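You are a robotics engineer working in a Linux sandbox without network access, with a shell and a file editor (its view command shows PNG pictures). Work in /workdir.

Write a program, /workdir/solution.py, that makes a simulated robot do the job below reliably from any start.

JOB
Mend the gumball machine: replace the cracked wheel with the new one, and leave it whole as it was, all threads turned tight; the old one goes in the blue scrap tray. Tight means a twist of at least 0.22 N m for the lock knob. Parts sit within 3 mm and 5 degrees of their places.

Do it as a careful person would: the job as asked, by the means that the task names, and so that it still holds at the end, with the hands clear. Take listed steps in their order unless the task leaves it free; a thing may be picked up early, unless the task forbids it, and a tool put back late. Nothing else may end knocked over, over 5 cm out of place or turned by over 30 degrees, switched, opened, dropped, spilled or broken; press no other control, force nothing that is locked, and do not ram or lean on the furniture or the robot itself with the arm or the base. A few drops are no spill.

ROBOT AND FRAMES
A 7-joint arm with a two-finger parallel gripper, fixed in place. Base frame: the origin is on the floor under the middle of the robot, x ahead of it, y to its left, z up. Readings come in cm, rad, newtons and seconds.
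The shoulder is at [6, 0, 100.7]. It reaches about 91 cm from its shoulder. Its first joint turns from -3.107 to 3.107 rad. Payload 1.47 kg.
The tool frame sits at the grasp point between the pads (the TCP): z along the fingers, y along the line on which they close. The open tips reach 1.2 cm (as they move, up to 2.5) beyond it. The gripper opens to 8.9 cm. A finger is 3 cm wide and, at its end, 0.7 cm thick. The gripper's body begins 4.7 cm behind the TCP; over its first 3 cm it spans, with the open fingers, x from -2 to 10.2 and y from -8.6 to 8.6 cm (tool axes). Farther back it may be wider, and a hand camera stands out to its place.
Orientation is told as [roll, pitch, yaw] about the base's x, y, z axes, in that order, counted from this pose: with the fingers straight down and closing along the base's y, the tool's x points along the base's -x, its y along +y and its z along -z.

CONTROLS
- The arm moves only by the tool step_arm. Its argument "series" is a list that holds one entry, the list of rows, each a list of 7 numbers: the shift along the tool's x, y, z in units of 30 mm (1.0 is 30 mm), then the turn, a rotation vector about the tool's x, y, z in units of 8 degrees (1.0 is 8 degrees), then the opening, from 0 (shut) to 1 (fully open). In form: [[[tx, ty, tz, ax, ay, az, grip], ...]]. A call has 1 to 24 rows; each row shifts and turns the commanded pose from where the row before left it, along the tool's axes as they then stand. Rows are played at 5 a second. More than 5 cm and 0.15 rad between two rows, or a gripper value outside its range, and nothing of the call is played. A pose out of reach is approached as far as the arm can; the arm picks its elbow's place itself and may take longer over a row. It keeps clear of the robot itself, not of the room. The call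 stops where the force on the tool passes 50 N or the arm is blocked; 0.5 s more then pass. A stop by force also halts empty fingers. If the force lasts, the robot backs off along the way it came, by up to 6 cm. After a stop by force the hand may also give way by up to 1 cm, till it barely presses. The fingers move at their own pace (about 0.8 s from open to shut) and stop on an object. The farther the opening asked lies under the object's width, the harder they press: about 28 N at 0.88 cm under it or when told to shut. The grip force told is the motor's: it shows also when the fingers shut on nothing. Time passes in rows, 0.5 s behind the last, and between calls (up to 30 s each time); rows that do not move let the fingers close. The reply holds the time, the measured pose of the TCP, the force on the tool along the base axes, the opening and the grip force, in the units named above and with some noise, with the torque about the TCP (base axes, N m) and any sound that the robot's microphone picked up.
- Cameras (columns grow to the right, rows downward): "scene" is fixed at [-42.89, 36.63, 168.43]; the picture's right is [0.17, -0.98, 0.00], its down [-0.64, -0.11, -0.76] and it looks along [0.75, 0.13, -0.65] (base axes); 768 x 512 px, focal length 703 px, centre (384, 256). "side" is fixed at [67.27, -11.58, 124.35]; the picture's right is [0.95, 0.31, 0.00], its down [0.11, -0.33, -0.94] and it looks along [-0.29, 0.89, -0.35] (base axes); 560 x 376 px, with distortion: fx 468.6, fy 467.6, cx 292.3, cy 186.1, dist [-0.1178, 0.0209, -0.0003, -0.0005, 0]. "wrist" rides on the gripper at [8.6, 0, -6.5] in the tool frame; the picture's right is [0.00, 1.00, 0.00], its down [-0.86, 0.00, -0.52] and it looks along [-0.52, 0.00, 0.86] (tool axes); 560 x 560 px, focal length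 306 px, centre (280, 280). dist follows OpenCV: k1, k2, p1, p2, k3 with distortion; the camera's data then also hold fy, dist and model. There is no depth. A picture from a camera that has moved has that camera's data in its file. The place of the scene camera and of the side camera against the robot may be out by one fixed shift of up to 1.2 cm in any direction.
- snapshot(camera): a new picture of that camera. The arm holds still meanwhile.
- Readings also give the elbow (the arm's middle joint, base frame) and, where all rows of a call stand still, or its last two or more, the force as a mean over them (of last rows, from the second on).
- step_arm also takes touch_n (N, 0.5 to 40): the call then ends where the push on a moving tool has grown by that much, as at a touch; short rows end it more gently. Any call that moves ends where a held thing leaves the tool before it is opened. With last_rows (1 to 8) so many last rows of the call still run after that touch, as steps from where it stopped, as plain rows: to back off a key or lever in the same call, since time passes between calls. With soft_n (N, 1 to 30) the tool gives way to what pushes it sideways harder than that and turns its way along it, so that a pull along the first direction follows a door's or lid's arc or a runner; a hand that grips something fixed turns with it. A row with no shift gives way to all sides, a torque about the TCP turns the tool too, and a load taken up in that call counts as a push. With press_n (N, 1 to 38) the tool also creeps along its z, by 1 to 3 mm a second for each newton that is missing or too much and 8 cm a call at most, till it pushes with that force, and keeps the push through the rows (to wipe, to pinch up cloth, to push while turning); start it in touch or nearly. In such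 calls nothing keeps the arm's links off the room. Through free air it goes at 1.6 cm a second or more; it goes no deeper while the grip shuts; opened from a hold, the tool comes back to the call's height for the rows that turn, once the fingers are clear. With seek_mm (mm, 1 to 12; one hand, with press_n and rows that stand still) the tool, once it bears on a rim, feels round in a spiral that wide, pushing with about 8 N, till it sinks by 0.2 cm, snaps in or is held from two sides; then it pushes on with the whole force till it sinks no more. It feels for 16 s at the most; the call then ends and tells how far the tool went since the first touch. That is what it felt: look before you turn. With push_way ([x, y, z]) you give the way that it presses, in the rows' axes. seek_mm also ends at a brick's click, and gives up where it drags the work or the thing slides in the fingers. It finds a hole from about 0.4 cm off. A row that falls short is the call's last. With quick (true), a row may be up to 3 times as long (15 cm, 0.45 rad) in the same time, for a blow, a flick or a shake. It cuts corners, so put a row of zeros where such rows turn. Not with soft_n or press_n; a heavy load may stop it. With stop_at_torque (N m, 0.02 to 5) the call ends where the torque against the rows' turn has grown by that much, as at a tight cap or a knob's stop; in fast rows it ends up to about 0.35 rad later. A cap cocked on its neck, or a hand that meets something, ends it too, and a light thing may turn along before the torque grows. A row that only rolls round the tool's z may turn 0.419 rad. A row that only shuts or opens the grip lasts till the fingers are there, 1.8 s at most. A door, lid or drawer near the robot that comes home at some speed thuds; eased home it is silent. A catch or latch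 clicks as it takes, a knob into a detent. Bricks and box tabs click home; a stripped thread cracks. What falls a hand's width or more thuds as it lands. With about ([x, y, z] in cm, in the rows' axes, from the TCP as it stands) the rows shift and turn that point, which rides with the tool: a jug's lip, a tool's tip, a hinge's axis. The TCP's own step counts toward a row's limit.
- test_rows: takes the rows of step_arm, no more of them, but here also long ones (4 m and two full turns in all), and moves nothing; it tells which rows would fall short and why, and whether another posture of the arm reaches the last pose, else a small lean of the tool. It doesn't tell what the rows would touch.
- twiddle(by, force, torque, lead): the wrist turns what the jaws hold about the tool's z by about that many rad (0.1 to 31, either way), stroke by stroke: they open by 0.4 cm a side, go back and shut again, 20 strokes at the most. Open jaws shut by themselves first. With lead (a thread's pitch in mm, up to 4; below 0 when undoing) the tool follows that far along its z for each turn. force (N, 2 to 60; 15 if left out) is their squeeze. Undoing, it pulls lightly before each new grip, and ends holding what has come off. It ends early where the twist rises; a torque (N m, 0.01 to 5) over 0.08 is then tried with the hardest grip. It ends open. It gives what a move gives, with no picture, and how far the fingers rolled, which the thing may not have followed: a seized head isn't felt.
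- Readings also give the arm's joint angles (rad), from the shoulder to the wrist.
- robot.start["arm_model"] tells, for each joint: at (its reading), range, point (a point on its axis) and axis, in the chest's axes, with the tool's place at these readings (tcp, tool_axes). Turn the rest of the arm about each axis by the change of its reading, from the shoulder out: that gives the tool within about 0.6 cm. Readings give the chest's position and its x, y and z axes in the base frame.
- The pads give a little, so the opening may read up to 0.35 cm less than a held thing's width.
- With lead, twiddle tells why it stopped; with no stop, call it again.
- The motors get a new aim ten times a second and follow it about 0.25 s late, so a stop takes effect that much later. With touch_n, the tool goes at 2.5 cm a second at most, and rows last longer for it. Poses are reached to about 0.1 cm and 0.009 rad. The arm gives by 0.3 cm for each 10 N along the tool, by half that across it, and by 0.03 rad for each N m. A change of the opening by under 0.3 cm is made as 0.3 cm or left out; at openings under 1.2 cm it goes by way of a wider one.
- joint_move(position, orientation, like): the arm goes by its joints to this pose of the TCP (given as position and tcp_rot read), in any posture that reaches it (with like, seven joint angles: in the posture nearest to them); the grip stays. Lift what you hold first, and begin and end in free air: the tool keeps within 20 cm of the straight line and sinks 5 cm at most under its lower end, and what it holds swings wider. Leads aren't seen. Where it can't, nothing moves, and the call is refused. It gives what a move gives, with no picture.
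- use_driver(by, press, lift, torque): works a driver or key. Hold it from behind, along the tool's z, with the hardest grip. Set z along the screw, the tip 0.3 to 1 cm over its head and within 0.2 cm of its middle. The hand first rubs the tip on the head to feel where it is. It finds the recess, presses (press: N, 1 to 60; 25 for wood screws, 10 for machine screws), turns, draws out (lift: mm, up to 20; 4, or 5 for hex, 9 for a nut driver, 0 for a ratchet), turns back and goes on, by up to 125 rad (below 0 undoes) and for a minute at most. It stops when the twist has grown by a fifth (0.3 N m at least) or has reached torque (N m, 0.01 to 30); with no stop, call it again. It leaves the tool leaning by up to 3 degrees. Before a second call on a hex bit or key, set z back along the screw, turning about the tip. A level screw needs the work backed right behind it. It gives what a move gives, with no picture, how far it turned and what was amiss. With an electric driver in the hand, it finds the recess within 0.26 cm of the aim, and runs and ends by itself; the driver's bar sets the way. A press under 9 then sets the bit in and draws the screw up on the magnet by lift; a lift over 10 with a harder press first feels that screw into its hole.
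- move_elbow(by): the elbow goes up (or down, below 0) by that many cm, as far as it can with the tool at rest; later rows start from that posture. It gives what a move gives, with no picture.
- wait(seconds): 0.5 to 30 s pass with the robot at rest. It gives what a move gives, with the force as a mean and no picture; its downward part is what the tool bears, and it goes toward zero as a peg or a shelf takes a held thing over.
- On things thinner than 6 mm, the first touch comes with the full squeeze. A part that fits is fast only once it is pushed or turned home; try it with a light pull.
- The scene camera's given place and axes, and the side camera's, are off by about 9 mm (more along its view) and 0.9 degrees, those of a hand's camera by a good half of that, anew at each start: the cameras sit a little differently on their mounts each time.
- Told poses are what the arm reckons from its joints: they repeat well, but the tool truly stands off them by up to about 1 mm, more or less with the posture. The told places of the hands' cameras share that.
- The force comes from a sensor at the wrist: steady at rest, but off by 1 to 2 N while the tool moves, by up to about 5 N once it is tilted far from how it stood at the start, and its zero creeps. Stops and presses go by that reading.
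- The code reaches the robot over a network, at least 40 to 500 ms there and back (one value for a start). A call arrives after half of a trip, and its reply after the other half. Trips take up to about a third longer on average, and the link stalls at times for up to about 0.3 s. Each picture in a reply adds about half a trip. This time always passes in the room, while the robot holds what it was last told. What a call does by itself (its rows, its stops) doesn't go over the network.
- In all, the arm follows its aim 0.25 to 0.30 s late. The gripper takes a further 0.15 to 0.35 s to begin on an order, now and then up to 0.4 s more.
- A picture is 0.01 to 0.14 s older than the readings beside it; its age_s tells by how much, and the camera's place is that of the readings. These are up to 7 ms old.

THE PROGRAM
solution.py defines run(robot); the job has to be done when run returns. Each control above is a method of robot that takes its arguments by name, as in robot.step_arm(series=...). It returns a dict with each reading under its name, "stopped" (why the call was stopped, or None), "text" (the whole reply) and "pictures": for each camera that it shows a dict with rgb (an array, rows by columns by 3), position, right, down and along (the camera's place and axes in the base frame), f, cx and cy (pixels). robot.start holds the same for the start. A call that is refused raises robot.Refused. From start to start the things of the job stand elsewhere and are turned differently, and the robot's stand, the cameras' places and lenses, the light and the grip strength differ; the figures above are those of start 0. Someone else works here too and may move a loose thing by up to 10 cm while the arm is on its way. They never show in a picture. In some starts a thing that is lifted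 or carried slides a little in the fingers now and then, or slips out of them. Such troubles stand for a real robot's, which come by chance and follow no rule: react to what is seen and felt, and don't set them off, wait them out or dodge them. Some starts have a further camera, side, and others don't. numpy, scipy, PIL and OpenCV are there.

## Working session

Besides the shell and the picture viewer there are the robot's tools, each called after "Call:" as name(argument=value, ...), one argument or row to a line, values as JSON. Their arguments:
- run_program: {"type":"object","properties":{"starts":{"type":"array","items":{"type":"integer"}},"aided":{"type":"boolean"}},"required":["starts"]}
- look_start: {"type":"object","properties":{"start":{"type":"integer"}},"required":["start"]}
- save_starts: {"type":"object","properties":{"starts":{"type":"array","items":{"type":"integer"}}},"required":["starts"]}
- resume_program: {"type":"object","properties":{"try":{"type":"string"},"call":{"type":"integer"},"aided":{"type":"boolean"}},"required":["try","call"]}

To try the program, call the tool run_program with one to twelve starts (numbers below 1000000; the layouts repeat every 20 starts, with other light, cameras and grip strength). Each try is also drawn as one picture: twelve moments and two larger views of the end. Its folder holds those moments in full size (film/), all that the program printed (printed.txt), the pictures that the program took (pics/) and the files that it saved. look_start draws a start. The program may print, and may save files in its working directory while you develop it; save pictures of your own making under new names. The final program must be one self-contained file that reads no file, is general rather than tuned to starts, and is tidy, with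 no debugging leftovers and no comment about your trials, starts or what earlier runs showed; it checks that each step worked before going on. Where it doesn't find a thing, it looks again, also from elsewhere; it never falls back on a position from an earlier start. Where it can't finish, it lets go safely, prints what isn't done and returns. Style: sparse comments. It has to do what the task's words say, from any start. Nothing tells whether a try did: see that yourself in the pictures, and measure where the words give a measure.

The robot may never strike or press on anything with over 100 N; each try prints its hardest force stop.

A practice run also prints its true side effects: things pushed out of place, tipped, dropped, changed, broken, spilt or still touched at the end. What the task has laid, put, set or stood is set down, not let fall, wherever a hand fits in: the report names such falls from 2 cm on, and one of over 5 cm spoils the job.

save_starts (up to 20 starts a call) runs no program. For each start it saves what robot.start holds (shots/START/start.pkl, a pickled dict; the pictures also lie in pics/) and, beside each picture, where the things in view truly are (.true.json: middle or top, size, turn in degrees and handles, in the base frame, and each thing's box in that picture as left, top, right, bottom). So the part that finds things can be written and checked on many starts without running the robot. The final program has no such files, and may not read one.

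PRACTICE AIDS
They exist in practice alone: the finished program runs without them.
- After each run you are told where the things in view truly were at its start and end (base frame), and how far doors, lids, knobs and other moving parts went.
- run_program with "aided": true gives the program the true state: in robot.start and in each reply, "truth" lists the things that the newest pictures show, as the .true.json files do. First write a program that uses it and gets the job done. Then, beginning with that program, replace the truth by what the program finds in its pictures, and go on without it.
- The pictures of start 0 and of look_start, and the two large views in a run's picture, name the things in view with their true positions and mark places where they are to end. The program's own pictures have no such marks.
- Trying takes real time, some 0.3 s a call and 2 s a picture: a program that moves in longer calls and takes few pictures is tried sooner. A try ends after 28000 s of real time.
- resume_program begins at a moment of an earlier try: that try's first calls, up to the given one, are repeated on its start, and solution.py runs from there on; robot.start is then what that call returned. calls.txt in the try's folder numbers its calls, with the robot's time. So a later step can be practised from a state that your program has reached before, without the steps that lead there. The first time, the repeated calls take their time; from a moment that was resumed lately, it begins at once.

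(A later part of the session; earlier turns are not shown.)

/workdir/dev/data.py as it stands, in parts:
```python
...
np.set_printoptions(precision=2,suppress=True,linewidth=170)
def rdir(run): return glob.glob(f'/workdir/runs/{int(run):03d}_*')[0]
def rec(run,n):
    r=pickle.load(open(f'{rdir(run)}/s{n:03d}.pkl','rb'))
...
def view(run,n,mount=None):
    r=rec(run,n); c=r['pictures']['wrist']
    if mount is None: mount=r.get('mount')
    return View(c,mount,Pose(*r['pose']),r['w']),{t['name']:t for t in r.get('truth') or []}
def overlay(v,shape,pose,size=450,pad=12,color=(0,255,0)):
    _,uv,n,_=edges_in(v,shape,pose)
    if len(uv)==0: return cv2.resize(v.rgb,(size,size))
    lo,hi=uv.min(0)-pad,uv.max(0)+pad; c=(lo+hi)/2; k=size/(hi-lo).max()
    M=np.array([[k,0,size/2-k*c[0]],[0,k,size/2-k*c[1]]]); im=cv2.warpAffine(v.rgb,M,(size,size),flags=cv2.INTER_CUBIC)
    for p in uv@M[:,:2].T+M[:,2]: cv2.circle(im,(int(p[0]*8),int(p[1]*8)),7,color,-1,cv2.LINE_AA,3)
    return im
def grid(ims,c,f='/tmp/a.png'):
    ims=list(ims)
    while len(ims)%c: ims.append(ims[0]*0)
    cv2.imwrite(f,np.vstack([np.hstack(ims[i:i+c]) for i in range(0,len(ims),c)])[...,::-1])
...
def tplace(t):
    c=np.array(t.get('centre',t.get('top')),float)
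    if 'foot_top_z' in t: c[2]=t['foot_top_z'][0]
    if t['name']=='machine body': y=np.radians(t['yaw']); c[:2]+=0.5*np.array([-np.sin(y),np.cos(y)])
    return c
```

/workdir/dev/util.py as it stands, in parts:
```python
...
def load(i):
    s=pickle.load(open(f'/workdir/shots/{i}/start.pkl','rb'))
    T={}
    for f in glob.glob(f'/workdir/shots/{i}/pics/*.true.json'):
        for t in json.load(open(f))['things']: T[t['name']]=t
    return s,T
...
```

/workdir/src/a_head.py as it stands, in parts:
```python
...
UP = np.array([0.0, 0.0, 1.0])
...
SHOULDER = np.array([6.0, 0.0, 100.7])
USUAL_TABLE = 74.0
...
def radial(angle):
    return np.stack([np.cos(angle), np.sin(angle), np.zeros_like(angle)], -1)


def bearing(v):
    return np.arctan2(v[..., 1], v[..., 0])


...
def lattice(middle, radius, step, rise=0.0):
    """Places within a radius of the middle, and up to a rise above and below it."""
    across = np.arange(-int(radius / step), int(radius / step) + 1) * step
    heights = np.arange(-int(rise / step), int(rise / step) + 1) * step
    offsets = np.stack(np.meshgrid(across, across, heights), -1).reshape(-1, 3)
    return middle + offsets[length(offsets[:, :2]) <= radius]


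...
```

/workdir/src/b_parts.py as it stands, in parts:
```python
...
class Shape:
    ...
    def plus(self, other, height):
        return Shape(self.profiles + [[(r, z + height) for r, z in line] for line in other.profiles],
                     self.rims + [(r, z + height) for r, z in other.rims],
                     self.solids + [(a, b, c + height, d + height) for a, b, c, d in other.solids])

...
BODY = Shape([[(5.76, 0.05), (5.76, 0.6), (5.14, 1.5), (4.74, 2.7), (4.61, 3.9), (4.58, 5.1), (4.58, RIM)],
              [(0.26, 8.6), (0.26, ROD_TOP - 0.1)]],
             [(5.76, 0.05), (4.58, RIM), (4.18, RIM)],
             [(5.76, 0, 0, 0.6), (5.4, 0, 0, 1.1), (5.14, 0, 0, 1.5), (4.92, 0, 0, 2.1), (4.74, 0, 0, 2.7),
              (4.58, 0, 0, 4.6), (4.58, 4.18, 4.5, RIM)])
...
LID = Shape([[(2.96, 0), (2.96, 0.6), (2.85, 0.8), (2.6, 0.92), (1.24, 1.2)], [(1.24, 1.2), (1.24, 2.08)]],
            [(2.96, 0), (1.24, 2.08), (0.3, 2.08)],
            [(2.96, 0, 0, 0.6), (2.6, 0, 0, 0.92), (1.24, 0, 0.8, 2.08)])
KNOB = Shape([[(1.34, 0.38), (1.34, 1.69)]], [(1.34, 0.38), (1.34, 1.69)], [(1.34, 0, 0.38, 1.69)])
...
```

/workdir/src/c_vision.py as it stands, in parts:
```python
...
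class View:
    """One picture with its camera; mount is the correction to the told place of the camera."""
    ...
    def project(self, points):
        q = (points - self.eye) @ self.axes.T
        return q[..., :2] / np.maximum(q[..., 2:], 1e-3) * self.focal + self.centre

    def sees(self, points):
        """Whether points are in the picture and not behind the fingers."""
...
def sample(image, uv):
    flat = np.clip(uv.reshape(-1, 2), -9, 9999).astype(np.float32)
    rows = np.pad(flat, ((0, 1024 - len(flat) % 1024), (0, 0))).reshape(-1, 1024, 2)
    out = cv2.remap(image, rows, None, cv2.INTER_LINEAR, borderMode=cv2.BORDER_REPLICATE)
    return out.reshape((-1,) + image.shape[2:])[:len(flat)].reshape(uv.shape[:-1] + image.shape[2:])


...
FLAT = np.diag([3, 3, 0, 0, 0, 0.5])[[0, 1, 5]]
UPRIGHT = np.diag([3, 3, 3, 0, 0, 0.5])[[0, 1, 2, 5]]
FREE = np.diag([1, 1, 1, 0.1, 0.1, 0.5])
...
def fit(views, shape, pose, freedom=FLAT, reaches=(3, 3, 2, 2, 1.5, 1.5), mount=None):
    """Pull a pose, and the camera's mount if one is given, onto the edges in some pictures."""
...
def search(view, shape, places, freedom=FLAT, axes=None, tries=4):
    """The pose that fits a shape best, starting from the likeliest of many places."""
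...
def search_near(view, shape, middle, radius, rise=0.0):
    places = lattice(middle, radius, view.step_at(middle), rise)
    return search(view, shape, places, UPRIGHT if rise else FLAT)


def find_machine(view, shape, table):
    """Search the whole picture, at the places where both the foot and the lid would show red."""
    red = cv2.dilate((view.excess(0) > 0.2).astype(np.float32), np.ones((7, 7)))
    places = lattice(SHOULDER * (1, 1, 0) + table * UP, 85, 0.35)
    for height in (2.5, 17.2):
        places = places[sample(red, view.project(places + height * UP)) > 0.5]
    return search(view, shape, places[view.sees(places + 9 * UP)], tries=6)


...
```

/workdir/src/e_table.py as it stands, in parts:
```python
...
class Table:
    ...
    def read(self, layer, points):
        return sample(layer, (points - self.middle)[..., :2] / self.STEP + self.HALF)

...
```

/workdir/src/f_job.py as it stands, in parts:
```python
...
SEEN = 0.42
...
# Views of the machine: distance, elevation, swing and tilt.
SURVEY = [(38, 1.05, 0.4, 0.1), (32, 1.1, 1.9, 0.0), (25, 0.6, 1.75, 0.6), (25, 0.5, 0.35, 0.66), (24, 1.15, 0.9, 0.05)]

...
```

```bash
                                       for start in pitched])
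        if found.score > 0.6 * SEEN:
            self.hold = hand.inverse() @ found

    def hunt(self, name, near, notice):
        """Look down on the table from one place after another, till a thing is noticed."""
        ring = self.machine.place + 17 * radial(bearing(self.machine.place - SHOULDER) + np.radians([90, 150, 230, 40]))
        for point, swing in [(near, 0.5), (near, 1.6), *zip(ring, (0.5, 1.0, 0.5, 1.4))]:
            if notice(self.view_from(looking_at(np.r_[point[:2], self.machine.place[2]], 38, 1.05, swing, 0.1))):
                return
        if not notice(self.arm.look_from_afar()):
            raise Trouble(f"the {name} is not to be seen")

    # Choosing poses and ways.

    def merit(self, part, places, yaw, columns, lift):
        """How well the hand can take or leave a part at places; below -5 it cannot."""
        grip, balls = part.grip(np.zeros(3), yaw), hand_balls(part.opening)
        points = places[..., None, :] + grip.carry(balls[:, :3])
        room = gap(points, balls[:, 3], columns)
        low, high = (stretch(places + grip.place + rise * UP, grip.axes) for rise in (0, lift))
        swing = wrap(bearing(places - SHOULDER) - yaw)
        return (np.minimum(room, 2.5) + 0.3 * np.minimum(self.table.wall_gap(points, balls[:, 3]), 2.5)
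                - 0.3 * np.maximum(high - EASY_REACH + 2, 0) - 0.15 * np.maximum(LEAST_REACH + 6 - low, 0)
                - 0.4 * np.abs(swing - (0.7 if part.tilt else 1.6))
                - 20 * ((room < 0.3) | (high > FULL_REACH) | (low < LEAST_REACH)
                        | (swing < SWINGS[0] - 0.04) | (swing > SWINGS[-1] + 0.04)))

    def yaws_at(self, part, place, phase=None):
        """The yaws for the hand at a place on the table or, with None, on the machine, and their merits."""
        if place is None:
            place, lift = self.on_machine(part.seat), ROD_TOP + 1 - part.seat
            columns = self.columns([other for other in self.parts if other.seated or other is part])[2:]
        else:
            lift, columns = 5.0, self.columns([part])
            if part is self.old:
                columns = columns[apart(columns[:, :3], self.tray.place) > 5.1]
        yaws = bearing(place - SHOULDER) - SWINGS
        if phase is not None:
            yaws += wrap(phase - yaws[0], SWINGS[1] - SWINGS[0])
        return yaws, np.array([self.merit(part, place, yaw, columns, lift) for yaw in yaws])

    def askew(self, part, yaw):
        """The cost of leaving a part turned otherwise than it was."""
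        weight = 0 if part is self.knob else 12 if part.shape.holes else 1
        return weight * np.minimum(np.abs(wrap(yaw - part.home_yaw, part.period)), 0.3)

    def best_yaw(self, part, yaws, merits):
        if merits.max() < -10:
            raise Trouble(f"there is no room for the hand at the {part.name}")
        return yaws[merits.argmax()]

    def plan_spots(self):
        """Spots and yaws for the parts still to be laid aside, which leave room for the work in between."""
        work = []
        for part, place in ((self.globe, None), (self.old, None), (self.old, self.tray.place),
                            (self.new, self.new.pose.place)):
            yaws, merits = self.yaws_at(part, place)
            work.append((part, part.grip(self.on_machine(part.seat) if place is None else place, yaws[merits.argmax()])))
        columns, plan = self.columns(), {}
        for part in (self.globe, self.baffle, self.lid, self.knob):
            if not part.seated and part is not self.held:
                continue
            spots = self.table.spots(part.radius + 0.8)
            spots = spots[gap(spots[:, None], part.radius, columns) > 1.0]
            if not len(spots):
                continue
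            worth = (np.minimum(gap(spots[:, None], part.radius, columns), 3) * 0.6
                     + np.minimum(self.table.read(self.table.margins, spots) - part.radius, 4) * 0.6
                     - 0.04 * apart(spots, self.machine.place))
            for other, hand in work:
                balls = hand_balls(other.opening)
                room = [gap(hand.carry(balls[:, :3]), balls[:, 3], np.r_[spot + part.height * UP, part.radius][None])
                        for spot in spots]
                worth += 1.5 * np.minimum(np.array(room) - 2.5, 0)
            yaws = np.radians(np.arange(-90, 90, 10))
            merits = np.array([worth + self.merit(part, spots, yaw, columns, 5.0) for yaw in yaws])
            k, j = np.unravel_index(merits.argmax(), merits.shape)
            if merits[k, j] > -10:
                plan[part] = spots[j], yaws[k]
                columns = np.vstack([columns, np.r_[spots[j] + part.height * UP, part.radius]])
                work.append((part, part.grip(spots[j], yaws[k])))
        return plan

    def room_at(self, hand, columns):
        balls = hand_balls(max(self.arm.width, self.arm.opening))
        room = gap(hand.carry(balls[:, :3]), balls[:, 3], columns)
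        if self.held:
            pose = hand @ self.hold
            under = pose.place - self.held.radius * np.sin(pose.lean) * UP
            room = min(room, gap(under[None], 0, columns + (0, 0, 0, self.held.radius)))
        return float(room)

    def move(self, goal, step=4.0):
        if not self.arm.line(goal, min(step, 2.5) if self.held else step):
            self.check_grip()
            raise Trouble(f"the arm did not get where it should ({self.arm.stopped})")

    def travel(self, goal):
        """Go up, across and down, no higher than it takes to clear the things on the table."""
        start, columns = self.arm.aim, self.columns()
        need = min(2.5, self.room_at(start, columns) - 0.1, self.room_at(goal, columns) - 0.1)
        for height in min(start.place[2], goal.place[2]) + np.arange(0, 30, 1.0):
            a, b = (end if end.place[2] >= height - 0.01 else within_reach(end.shifted((height - end.place[2]) * UP))
                    for end in (start, goal))
            way = np.r_[b.place - a.place, turn_vector(b.axes @ a.axes.T)]
            if all(self.room_at(a.moved(t * way), columns) >= need for t in np.linspace(0, 1, 40)):
                break
        for pose in ([a] if a is not start else []) + [b] + ([goal] if b is not goal else []):
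            self.move(pose)

    def view_from(self, hand):
        while self.room_at(within_reach(hand), self.columns()) < 0.9:
            hand = hand.shifted(0.5 * UP)
        self.travel(within_reach(hand))
        return self.arm.look()

    def carrying(self, place, yaw):
        """The hand's pose that has the held part upright at a place."""
        axes = hand_axes(yaw, self.held.tilt)
        axes = righting(axes @ self.hold.axes[:, 2]) @ axes
        return Pose(place - axes @ self.hold.place, axes)

    def view_machine(self, part, yaw):
        """Look at the machine from just above its top, with the hand turned as for a part."""
        for back in (9 * part.tilt, 9 * part.tilt + 6):
            place = self.on_machine(ROD_TOP + 1.2) - back * radial(yaw)
            if self.held:
                view = self.view_from(self.carrying(place, yaw))
            else:
                view = self.view_from(Pose(place + 5.5 * UP, hand_axes(yaw, part.tilt)))
            if self.note_machine(view):
                return view
        self.hunt("machine", self.machine.place, self.note_machine)
        return self.view_machine(part, yaw)

    # Finding everything.

    def sight_machine(self):
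        """A first place for the machine, with the hand's camera above it."""
        arm, shape = self.arm, self.machine_shape()
        afar = View(self.robot.start["pictures"]["scene"])
        for sweep in (0.8, 0.3, 1.3, -0.2):
            guess = find_machine(afar, shape, USUAL_TABLE)
            point = guess.place if guess.score > 0.3 else SHOULDER * (1, 1, 0) + 55 * radial(sweep) + USUAL_TABLE * UP
            hand = within_reach(looking_at(point + 9 * UP, *SURVEY[0]))
            try:
                arm.use("joint_move", position=hand.place.tolist(),
                        orientation=Rotation.from_matrix(hand.axes @ FINGERS_DOWN).as_euler("xyz").tolist(),
                        like=[float(bearing(point - SHOULDER)), 0.0, 0.0, 1.6, 0.0, 1.6, SURVEY[0][2] - np.pi])
            except self.robot.Refused:
                self.move(hand)
            view = arm.look()
            guess = find_machine(view, shape, USUAL_TABLE)
            self.machine = search_near(view, shape, guess.place, 3.0, 3.0)
            if self.machine.score > 0.8 * SEEN:
                return afar, view
            afar = arm.look_from_afar()
        raise Trouble("the machine is not to be seen")

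    def survey(self):
        shape = self.machine_shape()
        afar, first = self.sight_machine()
        views, sightings, extra = [], [], []
        for k, spec in enumerate(SURVEY):
            view = self.view_from(looking_at(self.on_machine(9), *spec)) if k else first
            pose = fit([view], shape, search_near(view, shape, self.machine.place, 2.0, 1.6), FREE)
            extra.append(view)
            if pose.score > 0.8 * SEEN:
                views.append(view)
                sightings.append(pose)
                self.machine = calibrate(views, sightings, shape, self.arm.mount)
        if len(views) < 3 or self.machine.score < SEEN:
            raise Trouble("the machine could not be measured")
        self.machine.axes = np.eye(3)

        def notice_tray(view):
            self.tray = find_tray(view, self.machine.place[2], self.machine.place, 50)
            return self.tray is not None

        if not notice_tray(afar):
            self.hunt("blue tray", self.machine.place, notice_tray)
        between = (self.machine.place + 2 * self.tray.place) / 3
        extra.append(self.view_from(looking_at(between, 42, 1.05, 0.4, 0.1)))
        self.note_tray(extra[-1])
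        self.new.pose = Pose(between)
        if not self.note_part(extra[-1], self.new, 30):
            self.hunt("new wheel", between, lambda view: self.note_part(view, self.new, 40))
        self.table = Table(self.machine.place)
        for view in extra:
            view.aim(self.arm.mount)
            self.table.add(view, self.columns())
        self.table.finish(self.columns())

    # Taking and leaving parts.

    def check_grip(self):
        if self.held and self.arm.width < 0.5 * self.held.hub:
            part, self.held = self.held, None
            part.pose = self.arm.pose @ self.hold
            raise Slipped(f"the {part.name} slipped out of the fingers")

    def reach_for(self, part):
        """Bring the open fingers round a part's hub."""
        arm = self.arm
        arm.opening = part.opening
        for _ in range(5):
            if part.seated:
                yaw = self.best_yaw(part, *self.yaws_at(part, None))
                view = self.view_machine(part, yaw)
                part.pose = Pose(self.on_machine(part.seat), part.pose.axes if part.pose else np.eye(3))
                if part.shape.holes:
                    part.pose.axes = self.see_seated(view, part).axes
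                top = self.on_machine(ROD_TOP + 2.5) - 2 * part.tilt * radial(yaw)
                if part is not self.knob:
                    top = part.grip(self.on_machine(0), yaw).place * (1, 1, 0) + (top[2] + 2.5) * UP
                    self.travel(within_reach(Pose(top, hand_axes(yaw, part.tilt))))
            else:
                yaws, merits = self.yaws_at(part, part.pose.place)
                ends, end_merits = self.yaws_at(part, None)
                merits += (end_merits - self.askew(part, part.pose.yaw + ends - yaws[:, None])).max(1)
                yaw, was = self.best_yaw(part, yaws, merits), part.pose.place
                high = part.grip(was + max(CRUISE - part.hold[1] + 3, 4) * UP - 6 * part.tilt * radial(yaw), yaw)
                view = self.view_from(high)
                if not (self.note_part(view, part, 1.0) or self.note_part(view, part, 13)):
                    self.hunt(part.name, was, lambda view: self.note_part(view, part, 35))
                    continue
                if apart(was, part.pose.place) > 1.5:
                    continue
                self.travel(within_reach(part.grip(part.pose.place + 4.5 * UP, yaw)))
                if not self.note_part(arm.look(), part, 0.6):
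                    continue
            grip = part.grip(part.pose.place, yaw)
            self.move(grip.shifted(min(2.0, FULL_REACH - stretch(grip.place, grip.axes) + 1) * UP), 2.5)
            if arm.line(grip, 0.5, touch_n=5):
                return
            self.withdraw(part)
        raise Trouble(f"the fingers did not get round the {part.name}")

    def see_seated(self, view, part):
        """The pose of a part on the machine, as the picture has it."""
        shape = Shape(part.shape.profiles, part.shape.rims, part.shape.solids
                      + [(a, b, low - part.seat, high - part.seat) for a, b, low, high in BODY.solids[-1:]],
                      part.shape.holes)
        return search(view, shape, lattice(self.on_machine(part.seat), 0.15, 0.1, 0.6), UPRIGHT)

    def withdraw(self, part):
        """Rise straight off a part, with the fingers open."""
        clear = self.on_machine(ROD_TOP + 5.2)[2] if part.seated else self.arm.aim.place[2] + 4.5
        self.move(self.arm.aim.shifted(1.0 * UP), 1.0)
        self.move(within_reach(self.arm.aim.shifted((clear - self.arm.aim.place[2]) * UP)), 2.5)

    def grasp(self, part):
        self.arm.jaws(0.0)
        if abs(self.arm.width - part.hub) > 0.3:
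            self.arm.jaws(part.opening)
            return False
        hold = self.arm.pose.inverse() @ part.pose
        self.held, self.hold = part, Pose(hold.place * (1, 0, 1), hold.axes)
        return True

    def slide(self, z):
        """Go straight up or down to a height, and give way where the rod pushes sideways."""
        arm = self.arm
        free = arm.force
        for _ in range(6):
            if arm.to_height(z, 0.5, touch_n=5) or abs(arm.pose.place[2] - z) < 0.25:
                return True
            self.check_grip()
            arm.rest()
            push = arm.force - free
            arm.line(arm.pose.shifted(np.clip(0.02 * push, -0.15, 0.15)), 0.2)
        return False

    def take(self, part):
        for _ in range(3):
            self.reach_for(part)
            if self.grasp(part):
                break
            self.withdraw(part)
        else:
            raise Trouble(f"the {part.name} could not be gripped")
        if part.seated:
            part.home_yaw = part.pose.yaw
            if not self.slide(self.arm.aim.place[2] + ROD_TOP + 1.2 - part.seat):
                raise Trouble(f"the {part.name} sticks on the rod")
            part.seated = False
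        else:
            self.move(self.arm.aim.shifted(3 * UP), 1.0)
        self.check_grip()

    def release(self):
        part, self.held = self.held, None
        part.pose = self.arm.pose @ self.hold
        self.arm.jaws(part.opening)
        self.withdraw(part)

    def set_down(self, place, yaw):
        """Stand the held part at a place; tells whether it came down as far as that."""
        arm = self.arm
        self.travel(within_reach(self.carrying(place + 4.5 * UP, yaw)))
        self.note_hold(arm.look())
        self.check_grip()
        goal = self.carrying(place, yaw)
        arm.line(goal.shifted(2.6 * UP), 1.0)
        for _ in range(3):
            arm.line(goal.shifted(-0.3 * UP), 0.25, touch_n=2.5)
            self.check_grip()
            if arm.pose.place[2] < goal.place[2] + 0.2:
                self.release()
                return True
        self.move(goal.shifted(4.5 * UP), 1.0)
        return False

    def lay_aside(self, part):
        for _ in range(4):
            plan = self.plan_spots()
            if part not in plan:
                break
            spot, yaw = plan[part]
            if self.set_down(spot, yaw):
                if not self.note_part(self.arm.look(), part, 0.6):
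                    self.hunt(part.name, spot, lambda view: self.note_part(view, part, 35))
                return
            self.table.margins[apart(self.table.cells, spot) < part.radius + 2] = 0
        raise Trouble(f"there is no room to lay the {part.name} aside")

    def scrap(self, part):
        for _ in range(4):
            yaw, was = self.best_yaw(part, *self.yaws_at(part, self.tray.place)), self.tray.place
            view = self.view_from(self.carrying(was + CRUISE * UP - 7 * radial(yaw), yaw))
            if not self.note_tray(view):
                self.hunt("blue tray", was, self.note_tray)
            elif apart(was, self.tray.place) < 2 and self.set_down(self.tray.place + TRAY_FLOOR * UP, yaw):
                return
        raise Trouble(f"the {part.name} could not be laid in the tray")

    def thread(self, part, yaw):
        """Get the held part's bore over the end of the rod."""
        arm = self.arm
        mouth = ROD_TOP - (0.5 if part is self.lid else 0)
        depth = 0.3 if part is self.knob else 0.7
        for attempt in range(5):
            self.travel(within_reach(self.carrying(self.on_machine(ROD_TOP + 1.0), yaw)))
            view = arm.look()
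            self.check_grip()
            self.note_hold(view)
            self.move(self.carrying(self.on_machine(mouth + 0.3), yaw), 0.5)
            end = arm.aim.place[2] - 0.3 - depth
            if not arm.to_height(end, 0.05, touch_n=1.5) and attempt:
                arm.feel_for_hole()
            self.check_grip()
            if arm.pose.place[2] < end + 0.5 * depth:
                return
            self.move(arm.aim.shifted(1.0 * UP), 0.5)
            if attempt:
                self.view_machine(part, yaw)
        raise Trouble(f"the {part.name} does not go on the rod")

    def put_on(self, part):
        arm = self.arm
        phase = part.home_yaw - Pose(np.zeros(3), hand_axes(0.0, part.tilt) @ self.hold.axes).yaw
        yaws, merits = self.yaws_at(part, None, phase)
        yaw = self.best_yaw(part, yaws, merits - self.askew(part, part.home_yaw + yaws - phase))
        self.note_hold(self.view_machine(part, yaw))
        self.check_grip()
        if part is self.globe:
            self.travel(within_reach(self.carrying(self.on_machine(ROD_TOP + 1.0), yaw)))
            self.move(self.carrying(self.on_machine(ROD_TOP - 4), yaw))
            self.move(self.carrying(self.on_machine(RIM + 2), yaw))
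            view = arm.look()
            self.note_hold(view)
            self.move(self.carrying(self.on_machine(RIM + 0.4), yaw), 0.5)
        else:
            self.thread(part, yaw)
        part.seated = True
        if part is self.knob:
            arm.to_height(arm.aim.place[2] - 0.4, 0.05, touch_n=2)
            return
        home = self.carrying(self.on_machine(part.seat), yaw).place[2]
        if not self.slide(home + 0.6) or not (arm.to_height(home - 0.15, 0.1, touch_n=3) or arm.pose.place[2] < home + 0.15):
            arm.feel_for_hole()
        self.check_grip()
        if arm.pose.place[2] > home + 0.25:
            raise Trouble(f"the {part.name} does not go down to its seat")
        self.release()
        part.pose = self.see_seated(self.view_machine(part, yaw), part)

    # The lock knob.

    def centre_on_knob(self, wrist=-1.4, deeper=0.0):
        """With the fingers open, roll the wrist back and stand upright over the rod again."""
        arm = self.arm
        arm.opening = self.knob.opening
        arm.roll(wrist - arm.joints[6], 0.3)
        yaw = Pose(arm.pose.place, arm.pose.axes @ FINGERS_DOWN).yaw
        self.move(Pose(np.r_[self.machine.place[:2], arm.aim.place[2] - deeper], hand_axes(yaw, 0.0)), 0.5)

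    def unscrew(self, knob):
        arm = self.arm
        self.reach_for(knob)
        for _ in range(7):
            arm.use("twiddle", by=-13.5, force=30, lead=-1)
            if arm.width > knob.hub + 0.3:
                self.centre_on_knob()
            rise = min(0.6, arm.pose.place[2] - self.on_machine(knob.seat + knob.hold[1])[2])
            knob.pose = Pose(self.on_machine(knob.seat + rise))
            if not self.grasp(knob):
                raise Trouble("the lock knob could not be gripped")
            start = arm.aim
            if arm.line(start.shifted(1.0 * UP), 0.1, touch_n=5) and arm.width > 0.5 * knob.hub:
                knob.seated = False
                self.move(within_reach(arm.aim.shifted(1.2 * UP)), 0.5)
                return
            self.held = None
            arm.jaws(knob.opening)
            self.move(start, 0.5)
        raise Trouble("the lock knob does not come off")

    def tighten(self):
        arm, self.held = self.arm, None
        for _ in range(6):
            arm.use("twiddle", by=13.5, force=20, lead=1, torque=0.3)
            seized = arm.stopped
            self.centre_on_knob()
            if seized:
                break
        grip = self.on_machine(self.knob.seat + self.knob.hold[1])[2]
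        for deeper in (0.6, 0.0, 0.6, 0.0):
            self.centre_on_knob(-2.0, arm.aim.place[2] - grip + deeper)
            slack = arm.twist
            arm.jaws(0.0)
            arm.roll(1.6, 0.07)
            twists = []
            for _ in range(12):
                arm.roll(0.07, 0.08)
                twists.append(arm.twist - slack)
            arm.jaws(self.knob.opening)
            if not deeper and max(twists) > 0.26:
                break
        self.centre_on_knob()
        self.withdraw(self.knob)
        if max(twists) < 0.23:
            raise Trouble("the lock knob is not tight")

    # The whole job.

    def shift(self, part, fetch, leave):
        for _ in range(4):
            try:
                fetch(part)
                return leave(part)
            except Slipped as trouble:
                print(trouble)
                part.seated, fetch = False, self.take
                self.hunt(part.name, part.pose.place, lambda view: self.note_part(view, part, 35))
        raise Trouble(f"the {part.name} keeps slipping")

    def mend(self):
        self.survey()
        self.shift(self.knob, self.unscrew, self.lay_aside)
        for part in (self.lid, self.globe, self.baffle):
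            self.shift(part, self.take, self.lay_aside)
        self.shift(self.old, self.take, self.scrap)
        self.new.home_yaw = self.old.home_yaw
        for part in (self.new, self.baffle, self.globe, self.lid, self.knob):
            self.shift(part, self.take, self.put_on)
        self.tighten()
        self.view_from(looking_at(self.on_machine(9), *SURVEY[0]))


def run(robot):
    job = Job(robot)
    try:
        job.mend()
        print("The machine is mended.")
    except Trouble as trouble:
        print("Not done:", trouble)
E
cat > dev/tail.py <<'E'


# ---- development logging
import pickle as _pk, functools as _ft, time as _time
np.set_printoptions(precision=2, suppress=True, linewidth=200)
class _D: n=0; truth={}; t=0; depth=0; job=None; first={}
def _tp(name):
    t=_D.truth.get(name)
    if not t: return None
    c=np.array(t.get('centre',t.get('top')),float)
    if 'foot_top_z' in t: c[2]=t['foot_top_z'][0]
    if name=='machine body': y=np.radians(t['yaw']); c[:2]+=0.5*np.array([-np.sin(y),np.cos(y)])
    return c
_N={'lid':'globe lid','globe':'clear globe'}
def _err(name,pose):
    name=_N.get(name,name); c=_tp(name)
    if pose is None: return 'None'
    s='%s sc %.2f yaw %.0f lean %.1f'%(pose.place,pose.score,np.degrees(pose.yaw),np.degrees(pose.lean))
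    return s if c is None else s+' ERR %s (true yaw %s tilt %s)'%(pose.place-c,_D.truth[name].get('yaw'),_D.truth[name].get('tilt'))
def _p(*a): print('%4.0f'%_D.t,' '*_D.depth,*a)
def _tr(r):
    if r.get('truth'): _D.truth.update({t['name']:t for t in r['truth']})
_note=Arm.note
def note(s,r):
    _note(s,r); _D.t=r['time']; _tr(r)
    snd=[l for l in r['text'].split('\n') if 'sound' in l.lower() or 'heard' in l.lower()]
    if r['stopped'] or snd or np.abs(s.force).max()>4: _p('  >',r['position'],'F',r['contact_force'],'w',r['width'],(r['stopped'] or '')[:150],*snd)
Arm.note=note
def look(s):
    s.rest(); r=s.robot.snapshot(camera='wrist'); _tr(r)
    ok,jpg=cv2.imencode('.png',np.asarray(r['pictures']['wrist']['rgb']))
    j=_D.job
    _pk.dump(dict(pictures={'wrist':{**r['pictures']['wrist'],'rgb':None}},png=jpg,pose=(s.pose.place,s.pose.axes),w=s.width,mount=s.mount.copy(),truth=r.get('truth'),
        held=j.held and (j.held.name,j.hold.place,j.hold.axes),machine=j.machine and j.machine.place),open('s%03d.pkl'%_D.n,'wb')); _p('  look s%d'%_D.n,s.pose.place,'j',np.round(s.joints,1)); _D.n+=1
    return View(r['pictures']['wrist'],s.mount,s.pose,s.width)
Arm.look=look
def _wrap(cls,name,before=None,after=None):
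    f=getattr(cls,name,None)
    if f is None: return
    def g(s,*a,**k):
        if cls is Job: _D.job=s
        if before: _p(name,before(s,*a))
        _D.depth+=1
        try: r=f(s,*a,**k)
        finally: _D.depth-=1
        if after: _p(name,'->',after(s,r,*a))
        return r
    setattr(cls,name,g)
for _n in ('take','lay_aside','scrap','put_on','unscrew','thread','recover'): _wrap(Job,_n,lambda s,p,*a:p.name)
_wrap(Job,'hunt',lambda s,n,*a:n)
_wrap(Job,'tighten',lambda s:'')
_wrap(Job,'mend',lambda s:'')
_wrap(Job,'survey',None,lambda s,r:'%s mount %s'%(_err('machine body',s.machine),np.r_[s.arm.mount[:3],s.arm.mount[3:]*100]))
_wrap(Job,'note_machine',None,lambda s,r,v:'%s %s'%(r,_err('machine body',s.machine)))
_wrap(Job,'note_part',None,lambda s,r,v,p,*a:'%s %s %s'%(r,p.name,_err(p.name,p.pose)))
_wrap(Job,'note_tray',None,lambda s,r,v:'%s %s'%(r,_err('blue scrap tray',s.tray)))
def _hold(s,r,v):
    p=s.arm.pose@s.hold; p.score=rate([v],s.held.shape,p); return 'hold %s %s'%(s.hold.place,_err(s.held.name,p))
_wrap(Job,'note_hold',None,_hold)
_wrap(Job,'see_seated',None,lambda s,r,v,p:'%s %s'%(p.name,_err(p.name,r)))
_wrap(Job,'grasp',None,lambda s,r,p:'%s w %s F %s hold %s'%(r,s.arm.width,s.arm.force,s.hold and s.hold.place))
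_wrap(Job,'plan_spots',None,lambda s,r:{p.name:(v[0][:2].round(0).tolist(),round(np.degrees(v[1]))) for p,v in r.items()})
_wrap(Job,'release',lambda s:'%s F %s'%(_err(s.held.name,s.arm.pose@s.hold),s.arm.force))
_wrap(Arm,'feel_for_hole',lambda s:s.pose.place,lambda s,r:s.pose.place)
_wrap(Arm,'use',None,lambda s,r,c:'%s %s %s w %s knob %s'%(c,s.pose.place,np.round(s.joints,1),s.width,_D.truth.get('lock knob')))
_roll=Arm.roll
def roll(s,a,w):
    _roll(s,a,w)
    if s.opening==0: _p('  roll %.2f twist %.2f'%(a,s.twist),_D.truth.get('lock knob',{}).get('yaw'),_D.truth.get('machine body',{}).get('yaw'))
Arm.roll=roll
_fin=Table.finish
def finish(s,c):
    _fin(s,c); _pk.dump((s.middle,s.bare,s.margins,s.walls,c),open('table.pkl','wb'))
Table.finish=finish
E
cat > dev/build.sh <<'E'
#!/bin/bash
# build.sh [extra dev files]: no argument = final form
cd /workdir; cat src/[a-z]_*.py "$@" > solution.py; python3 -m py_compile solution.py && wc -l solution.py
E
chmod +x dev/build.sh
cat > dev/only_survey.py <<'E'
def _mend(s):
    _D.job=s; s.survey(); s.plan_spots()
    _pk.dump((s.machine.place,s.tray.place,s.tray.axes,s.new.pose.place,s.arm.mount),open('state.pkl','wb'))
Job.mend=_mend
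E
python3 - <<'E'
import re
s=open('/workdir/dev/data.py').read()
s=s.replace("def rec(run,n): return pickle.load(open(f'{rdir(run)}/s{n:03d}.pkl','rb'))","""def rec(run,n):
    r=pickle.load(open(f'{rdir(run)}/s{n:03d}.pkl','rb'))
    if 'png' in r: r['pictures']['wrist']['rgb']=cv2.imdecode(r['png'],1)
    return r""")
open('/workdir/dev/data.py','w').write(s)
open('/workdir/dev/ms.py','w').write('''import sys; sys.path.insert(0,'/workdir/dev')
from data import *
# ms.py cols size run:n run:a-b ...
c=int(sys.argv[1]); sz=int(sys.argv[2]); ims=[]
for a in sys.argv[3:]:
    run,ns=a.split(':')
    for q in ns.split(','):
        lo,hi=(q.split('-')*2)[:2] if '-' in q else (q,q)
        for n in range(int(lo),int(hi)+1):
            try: im=rec(run,n)['pictures']['wrist']['rgb']
            except FileNotFoundError: continue
            ims.append(label(cv2.resize(im,(sz,sz),interpolation=cv2.INTER_AREA if sz<560 else cv2.INTER_CUBIC),f'{run}:{n}'))
grid(ims,c)
''')
E
dev/build.sh dev/tail.py dev/only_survey.py; df -h /workdir | tail -1
```

```text
1281 solution.py
/dev/vda        252G  1.8G   80G   3% /
```

Call:
run_program(
  starts=[10,19],
  aided=true,
)

```text
start 10: the program ran to its end; ended at 20 s after 15 calls; force stops 0; side effects: none; picture: runs/020_start10/film.png
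truly, at the start (base frame, cm): new wheel middle [36.3, 62.8, 75.0], turned -57.0 degrees; baffle plate middle [46.0, 53.7, 81.5], turned -45.0 degrees; clear globe middle [46.0, 53.7, 85.9], turned -45.0 degrees; globe lid middle [46.0, 53.7, 91.3], turned -45.0 degrees; lock knob middle [46.0, 53.7, 93.4], turned -45.0 degrees; cracked wheel middle [46.0, 53.7, 79.6], turned -45.0 degrees; blue scrap tray top [29.6, 77.8, 74.4], turned -52.0 degrees; machine body middle [45.6, 53.4, 83.7], turned -45.0 degrees
truly, at the end (base frame, cm): new wheel middle [36.3, 62.8, 75.0], turned -57.0 degrees; baffle plate middle [46.0, 53.7, 81.5], turned -45.0 degrees; clear globe middle [46.0, 53.7, 85.9], turned -45.0 degrees; globe lid middle [46.0, 53.7, 91.3], turned -45.0 degrees; lock knob middle [46.0, 53.7, 93.4], turned -45.0 degrees; cracked wheel middle [46.0, 53.7, 79.6], turned -45.0 degrees; blue scrap tray top [29.6, 77.8, 74.4], turned -52.0 degrees; machine body middle [45.6, 53.4, 83.7], turned -45.0 degrees; blue scrap tray middle [29.6, 77.8, 75.1], turned -52.0 degrees; gumball machine leaflet middle [64.5, 86.3, 87.3], turned -58.0 degrees
   2   use -> joint_move [ 37.3   49.59 110.36] [ 0.8  0.4  0.3  1.2 -0.1  1.5 -2.6] w 8.89 knob {'name': 'lock knob', 'centre': [46.0, 53.7, 93.4], 'size': [2.7, 2.7, 2.0], 'yaw': -45.0, 'tilt': 0, 'foot_top_z': [92.4, 94.4]}
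   3     look s0 [ 37.34  49.52 110.33] j [ 0.8  0.3  0.3  1.2 -0.1  1.5 -2.6]
   8     look s1 [ 41.94  58.71 105.11] j [ 0.9  0.5  0.1  1.2 -0.1  1.1 -1.1]
  11     look s2 [39.35 60.94 96.83] j [ 1.3  0.7 -0.1  1.1 -0.6  1.2 -0.8]
  16     look s3 [36.43 47.47 95.74] j [ 1.   0.  -0.   2.2 -0.8  0.4 -2. ]
  19     look s4 [ 44.99  53.85 100.06] j [ 1.   0.6 -0.   1.2 -0.   1.3 -2.2]
Not done: the machine could not be measured

start 19: the program ran to its end; ended at 17 s after 16 calls; force stops 0; side effects: none; picture: runs/020_start19/film.png
truly, at the start (base frame, cm): new wheel middle [39.2, 38.7, 75.0], turned 51.0 degrees; baffle plate middle [53.0, 32.5, 81.5], turned -45.0 degrees; clear globe middle [53.0, 32.5, 85.9], turned -45.0 degrees; globe lid middle [53.0, 32.5, 91.3], turned -45.0 degrees; lock knob middle [53.0, 32.5, 93.4], turned -45.0 degrees; cracked wheel middle [53.0, 32.5, 79.6], turned -45.0 degrees; blue scrap tray top [34.8, 57.6, 74.4], turned -68.0 degrees; drawer lock key middle [48.4, -16.9, 82.8], turned to 0.0 degrees (shut 0.0, open 90.0); coin middle [52.9, -21.9, 82.3], turned -117.0 degrees; coin middle [50.1, -24.8, 82.3], turned 45.0 degrees; coin middle [53.6, -23.1, 82.1], turned -81.0 degrees; coin middle [51.6, -25.1, 82.1], turned 151.0 degrees; coin middle [57.3, -19.4, 82.1], turned 81.0 degrees; coin middle [54.6, -23.9, 82.3], turned -62.0 degrees; coin middle [55.4, -24.9, 82.1], turned -121.0 degrees; coin middle [53.4, -26.9, 82.1], turned 174.0 degrees
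truly, at the end (base frame, cm): new wheel middle [39.2, 38.7, 75.0], turned 51.0 degrees; baffle plate middle [53.0, 32.5, 81.5], turned -45.0 degrees; clear globe middle [53.0, 32.5, 85.9], turned -45.0 degrees; globe lid middle [53.0, 32.5, 91.3], turned -45.0 degrees; lock knob middle [53.0, 32.5, 93.4], turned -45.0 degrees; cracked wheel middle [53.0, 32.5, 79.6], turned -45.0 degrees; blue scrap tray top [34.8, 57.6, 74.4], turned -68.0 degrees; machine body middle [52.6, 32.1, 83.7], turned -45.0 degrees
truly, parts that move: drawer lock key turns from 0 (shut) to 90 (open) degrees: 0 at the start, 0 to 0 on the way, 0 at the end
   6   use -> joint_move [ 42.21  30.69 110.38] [ 0.7 -0.1  0.1  1.8 -0.   1.4 -2.6] w 8.88 knob {'name': 'lock knob', 'centre': [53.0, 32.5, 93.4], 'size': [2.7, 2.7, 2.0], 'yaw': -45.0, 'tilt': 0, 'foot_top_z': [92.4, 94.4]}
   8     look s0 [ 42.23  30.66 110.39] j [ 0.7 -0.1  0.1  1.8 -0.   1.4 -2.6]
   9   use -> joint_move [ 42.23  30.66 110.38] [ 0.7 -0.1  0.1  1.8 -0.   1.4 -2.6] w 8.88 knob {'name': 'lock knob', 'centre': [53.0, 32.5, 93.4], 'size': [2.7, 2.7, 2.0], 'yaw': -45.0, 'tilt': 0, 'foot_top_z': [92.4, 94.4]}
  10     look s1 [ 42.23  30.66 110.38] j [ 0.7 -0.1  0.1  1.8 -0.   1.4 -2.6]
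  12   use -> joint_move [ 42.23  30.66 110.38] [ 0.7 -0.1  0.1  1.8 -0.   1.4 -2.6] w 8.88 knob {'name': 'lock knob', 'centre': [53.0, 32.5, 93.4], 'size': [2.7, 2.7, 2.0], 'yaw': -45.0, 'tilt': 0, 'foot_top_z': [92.4, 94.4]}
  13     look s2 [ 42.23  30.66 110.38] j [ 0.7 -0.1  0.1  1.8 -0.   1.4 -2.6]
  15   use -> joint_move [ 42.23  30.66 110.38] [ 0.7 -0.1  0.1  1.8 -0.   1.4 -2.6] w 8.88 knob {'name': 'lock knob', 'centre': [53.0, 32.5, 93.4], 'size': [2.7, 2.7, 2.0], 'yaw': -45.0, 'tilt': 0, 'foot_top_z': [92.4, 94.4]}
  16     look s3 [ 42.23  30.66 110.38] j [ 0.7 -0.1  0.1  1.8 -0.   1.4 -2.6]
Not done: the machine is not to be seen
```

```bash
cd /workdir; wc -l src/* dev/tail.py; python3 - <<'E'
s=open('/workdir/dev/data.py').read()
s=s.replace("def rdir(run): return glob.glob(f'/workdir/runs/{int(run):03d}_*')[0]","""def rdir(run):
    a,_,b=str(run).partition('_'); return glob.glob(f'/workdir/runs/{int(a):03d}_*'+(f'start{b}' if b else ''))[0]""")
open('/workdir/dev/data.py','w').write(s)
E
cat > /tmp/t.py <<'E'
import sys; sys.path.insert(0,'/workdir/dev')
from data import *
W=BODY.plus(LID,16.3).plus(KNOB,18.4)
ims=[]
for run,n in [('20_10',k) for k in range(5)]+[('20_19',0)]:
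    v,T=view(run,n,np.zeros(6)); m=tplace(T['machine body'])
    g=find_machine(v,W,74); p=search_near(v,W,m,2,1.6); q=fit([v],W,p,FREE)
    print(run,n,v.grain,g.place-m,g.score,p.place-m,p.score,q.place-m,q.score,q.lean)
    ims.append(overlay(v,W,q,560,40))
grid(ims,3)
E
python3 /tmp/t.py
```

```text
  104 src/a_head.py
   81 src/b_parts.py
  284 src/c_vision.py
  108 src/d_arm.py
   63 src/e_table.py
  563 src/f_job.py
   74 dev/tail.py
 1277 total
20_10 0 0.541154146194458 [-2.19 -0.81  0.  ] 0.2587207603958105 [-0.64 -0.11  0.1 ] 0.6845538497523531 [-0.61 -0.15  0.04] 0.6938886506718313 0.0053988058953378885
20_10 1 0.5 [-2.47  2.6   0.  ] 0.27130575541063473 [-0.04  0.68  0.28] 0.6639181939899416 [-0.06  0.67  0.28] 0.6666112214475172 0.0016912307010352719
20_10 2 0.5 [-0.09  0.73  0.  ] 0.6706379496549608 [-0.1   0.7  -0.01] 0.666612133182188 [-0.13  0.67 -0.01] 0.7068928127916705 0.00638390309892142
20_10 3 0.5 [-0.77 -0.24  0.  ] 0.42863120299956475 [-0.53 -0.12 -0.34] 0.6338864648831649 [-0.53 -0.18 -0.33] 0.6875079258197164 0.008792601600676247
20_10 4 0.5 [-3.9  -0.19  0.  ] 0.19124195563460578 [-0.55  0.25  0.14] 0.6360939771078762 [-0.56  0.2   0.14] 0.675328909882135 0.004881874925024092
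20_19 0 0.7534052729606628 [17.1  11.59  0.  ] 0.2581519543451974 [-0.49 -0.18  0.21] 0.6048388280617145 [-0.47 -0.21  0.07] 0.6114527895542464 0.007314127407476269
```

View /tmp/a.png

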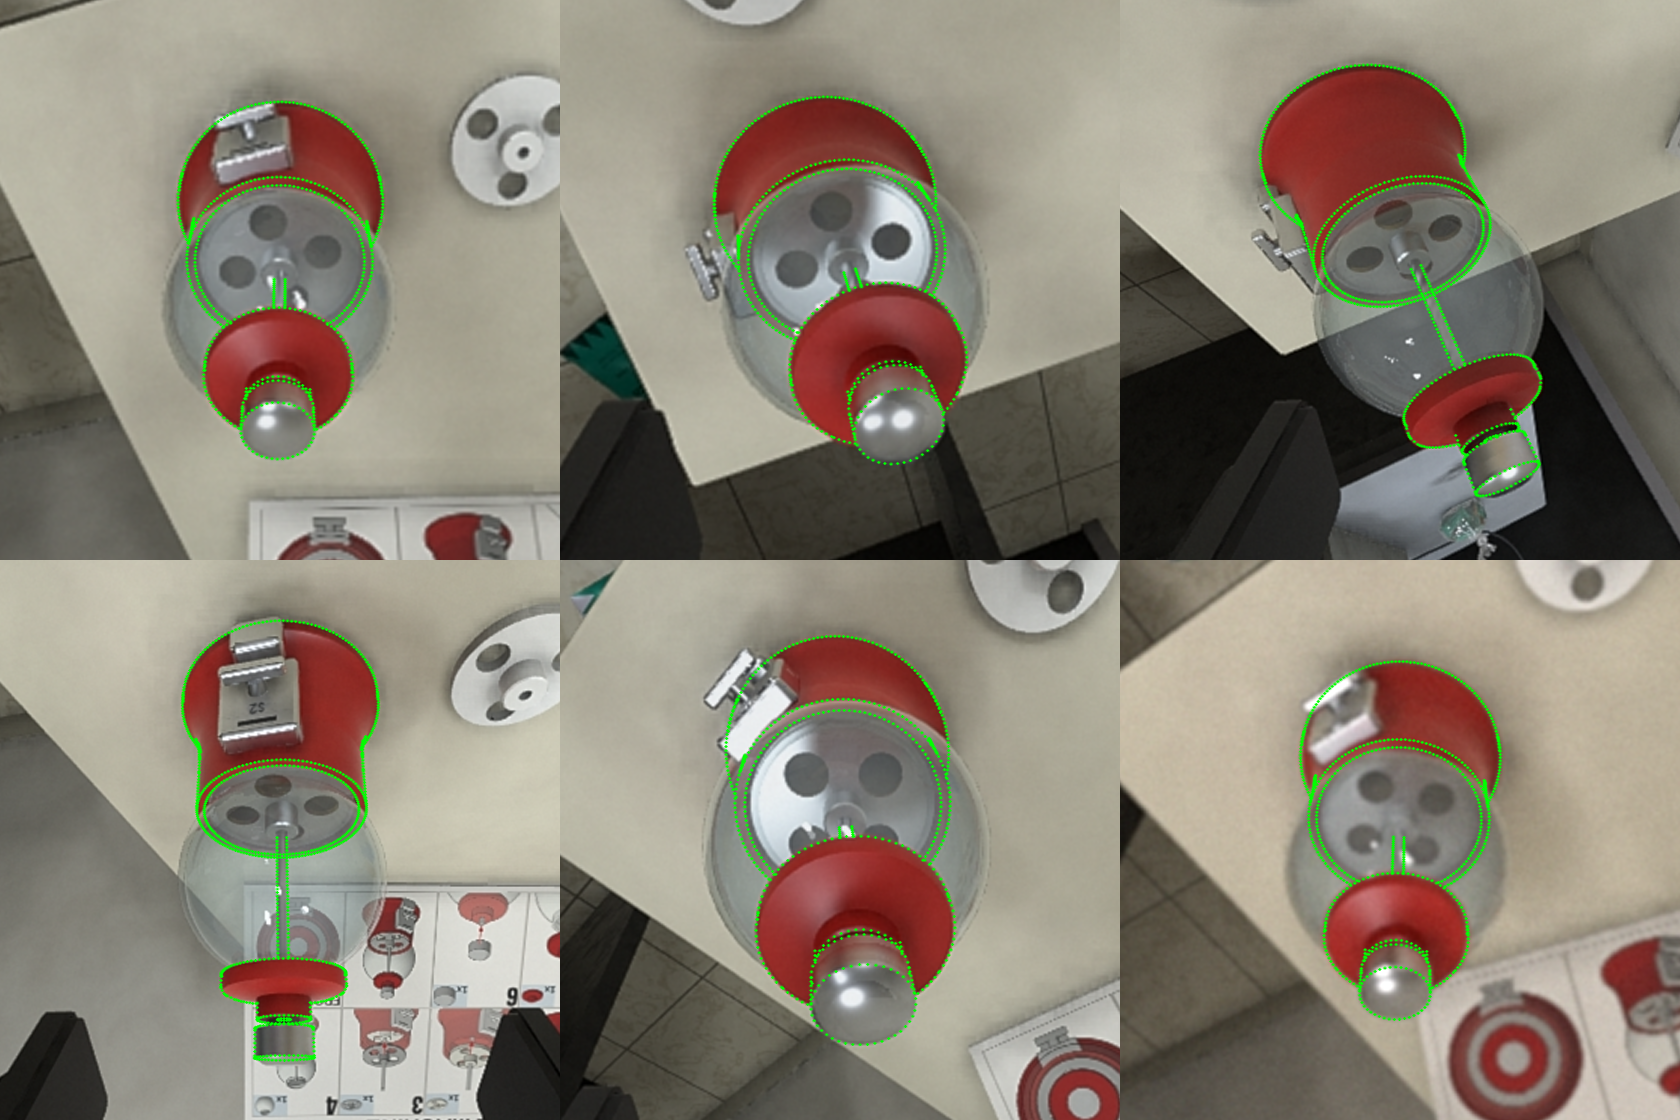

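```bash
cd /workdir; python3 - <<'E'
def sub(f,a,b):
    s=open(f).read(); assert s.count(a)==1,(f,a,s.count(a)); open(f,'w').write(s.replace(a,b))
sub('src/f_job.py','''            guess = find_machine(view, shape, USUAL_TABLE)
            self.machine = search_near(view, shape, guess.place, 3.0, 3.0)
            if self.machine.score > 0.8 * SEEN:
                return afar, view
''','''            self.machine = find_machine(view, shape, USUAL_TABLE + np.arange(-3, 3.1, 0.3), 0.22)
            if self.machine.score > SEEN:
                return afar, view
''')
sub('src/f_job.py','find_machine(afar, shape, USUAL_TABLE)','find_machine(afar, shape, [USUAL_TABLE], 0.35)')
sub('src/f_job.py','(25, 0.5, 0.35, 0.66)','(25, 0.5, 0.5, 0.66)')
sub('src/c_vision.py','''def find_machine(view, shape, table):''','''def find_machine(view, shape, tables, step):''')
sub('src/c_vision.py','''    places = lattice(SHOULDER * (1, 1, 0) + table * UP, 85, 0.35)
    for height in (2.5, 17.2):
        places = places[sample(red, view.project(places + height * UP)) > 0.5]
    return search(view, shape, places[view.sees(places + 9 * UP)], tries=6)
''','''    floor, likely = lattice(SHOULDER * (1, 1, 0), 85, step), []
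    for table in tables:
        places = floor + table * UP
        near = 4.5 * radial(bearing(view.eye - places))
        for mark in (0.45 * near + 17.2 * UP, near + 2 * UP):
            keep = sample(red, view.project(places + mark)) > 0.5
            places, near = places[keep], near[keep]
        likely.append(places[view.sees(places + 9 * UP)])
    return search(view, shape, np.concatenate(likely), UPRIGHT if len(tables) > 1 else FLAT, tries=6)
''')
sub('src/c_vision.py','''        near = 4.5 * radial(bearing(view.eye - places))
        for mark in (0.45 * near + 17.2 * UP, near + 2 * UP):
            keep = sample(red, view.project(places + mark)) > 0.5
            places, near = places[keep], near[keep]
''','''        for aside, height in ((2.2, 17.2), (-2.2, 17.2)):
            marks = places + aside * view.axes[0] + height * UP
            places = places[sample(red, view.project(marks)) > 0.5]
''')
sub('src/c_vision.py','where both the foot and the lid would show red','where both sides of the lid would show red')
E
cat > /tmp/t.py <<'E'
import sys; sys.path.insert(0,'/workdir/dev')
from data import *
from util import load
W=BODY.plus(LID,16.3).plus(KNOB,18.4)
for run,n in [('20_10',k) for k in range(5)]+[('20_19',0),(3,0)]:
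    v,T=view(run,n,np.zeros(6)); m=tplace(T['machine body']); t=time.time()
    g=find_machine(v,W,74+np.arange(-3,3.1,.3),.22)
    print(run,n,g.place-m,g.score,time.time()-t)
for i in range(20):
    s,T=load(i); v=View(s['pictures']['scene']); p=find_machine(v,W,[74],.35); print(i,p.place-tplace(T['lock knob']),round(p.score,2),end='; ')
E
python3 /tmp/t.py;  dev/build.sh dev/tail.py dev/only_survey.py
```

```text
20_10 0 [-0.64 -0.11  0.11] 0.6849336222974811 1.2799007892608643
20_10 1 [-0.04  0.68  0.29] 0.6646369170525502 0.8869349956512451
20_10 2 [-0.08  0.69 -0.04] 0.6653234223809494 1.0279250144958496
20_10 3 [-0.54 -0.12 -0.33] 0.6370211454752711 1.2434909343719482
20_10 4 [-0.54  0.27  0.14] 0.6416430301665992 0.9924342632293701
20_19 0 [-0.49 -0.19  0.21] 0.604717998468663 1.2724308967590332
3 0 [ 0.88  0.12 -0.53] 0.6326267417549128 1.178879737854004
0 [ -0.85   0.06 -18.4 ] 0.65; 1 [  2.38   1.31 -18.4 ] 0.59; 2 [  1.09  -1.42 -18.4 ] 0.57; 3 [  1.81  -0.76 -18.4 ] 0.55; 4 [ -1.45  -0.12 -18.4 ] 0.49; 5 [ -0.38  -0.56 -18.4 ] 0.58; 6 [  0.13  -2.99 -18.4 ] 0.61; 7 [ -0.39  -0.34 -18.4 ] 0.59; 8 [ -0.77  -0.16 -18.4 ] 0.52; 9 [ -1.52  -0.65 -18.4 ] 0.54; 10 [ -0.37   0.85 -18.4 ] 0.58; 11 [  2.28   1.39 -18.4 ] 0.55; 12 [ -1.41   1.13 -18.4 ] 0.53; 13 [  1.87   0.63 -18.4 ] 0.49; 14 [  2.58  -1.42 -18.4 ] 0.54; 15 [  1.55  -1.54 -18.4 ] 0.57; 16 [  3.34  -0.71 -18.4 ] 0.52; 17 [ -1.57   1.72 -18.4 ] 0.56; 18 [  0.36  -2.11 -18.4 ] 0.54; 19 [ -1.29   0.32 -18.4 ] 0.61; 1284 solution.py
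```

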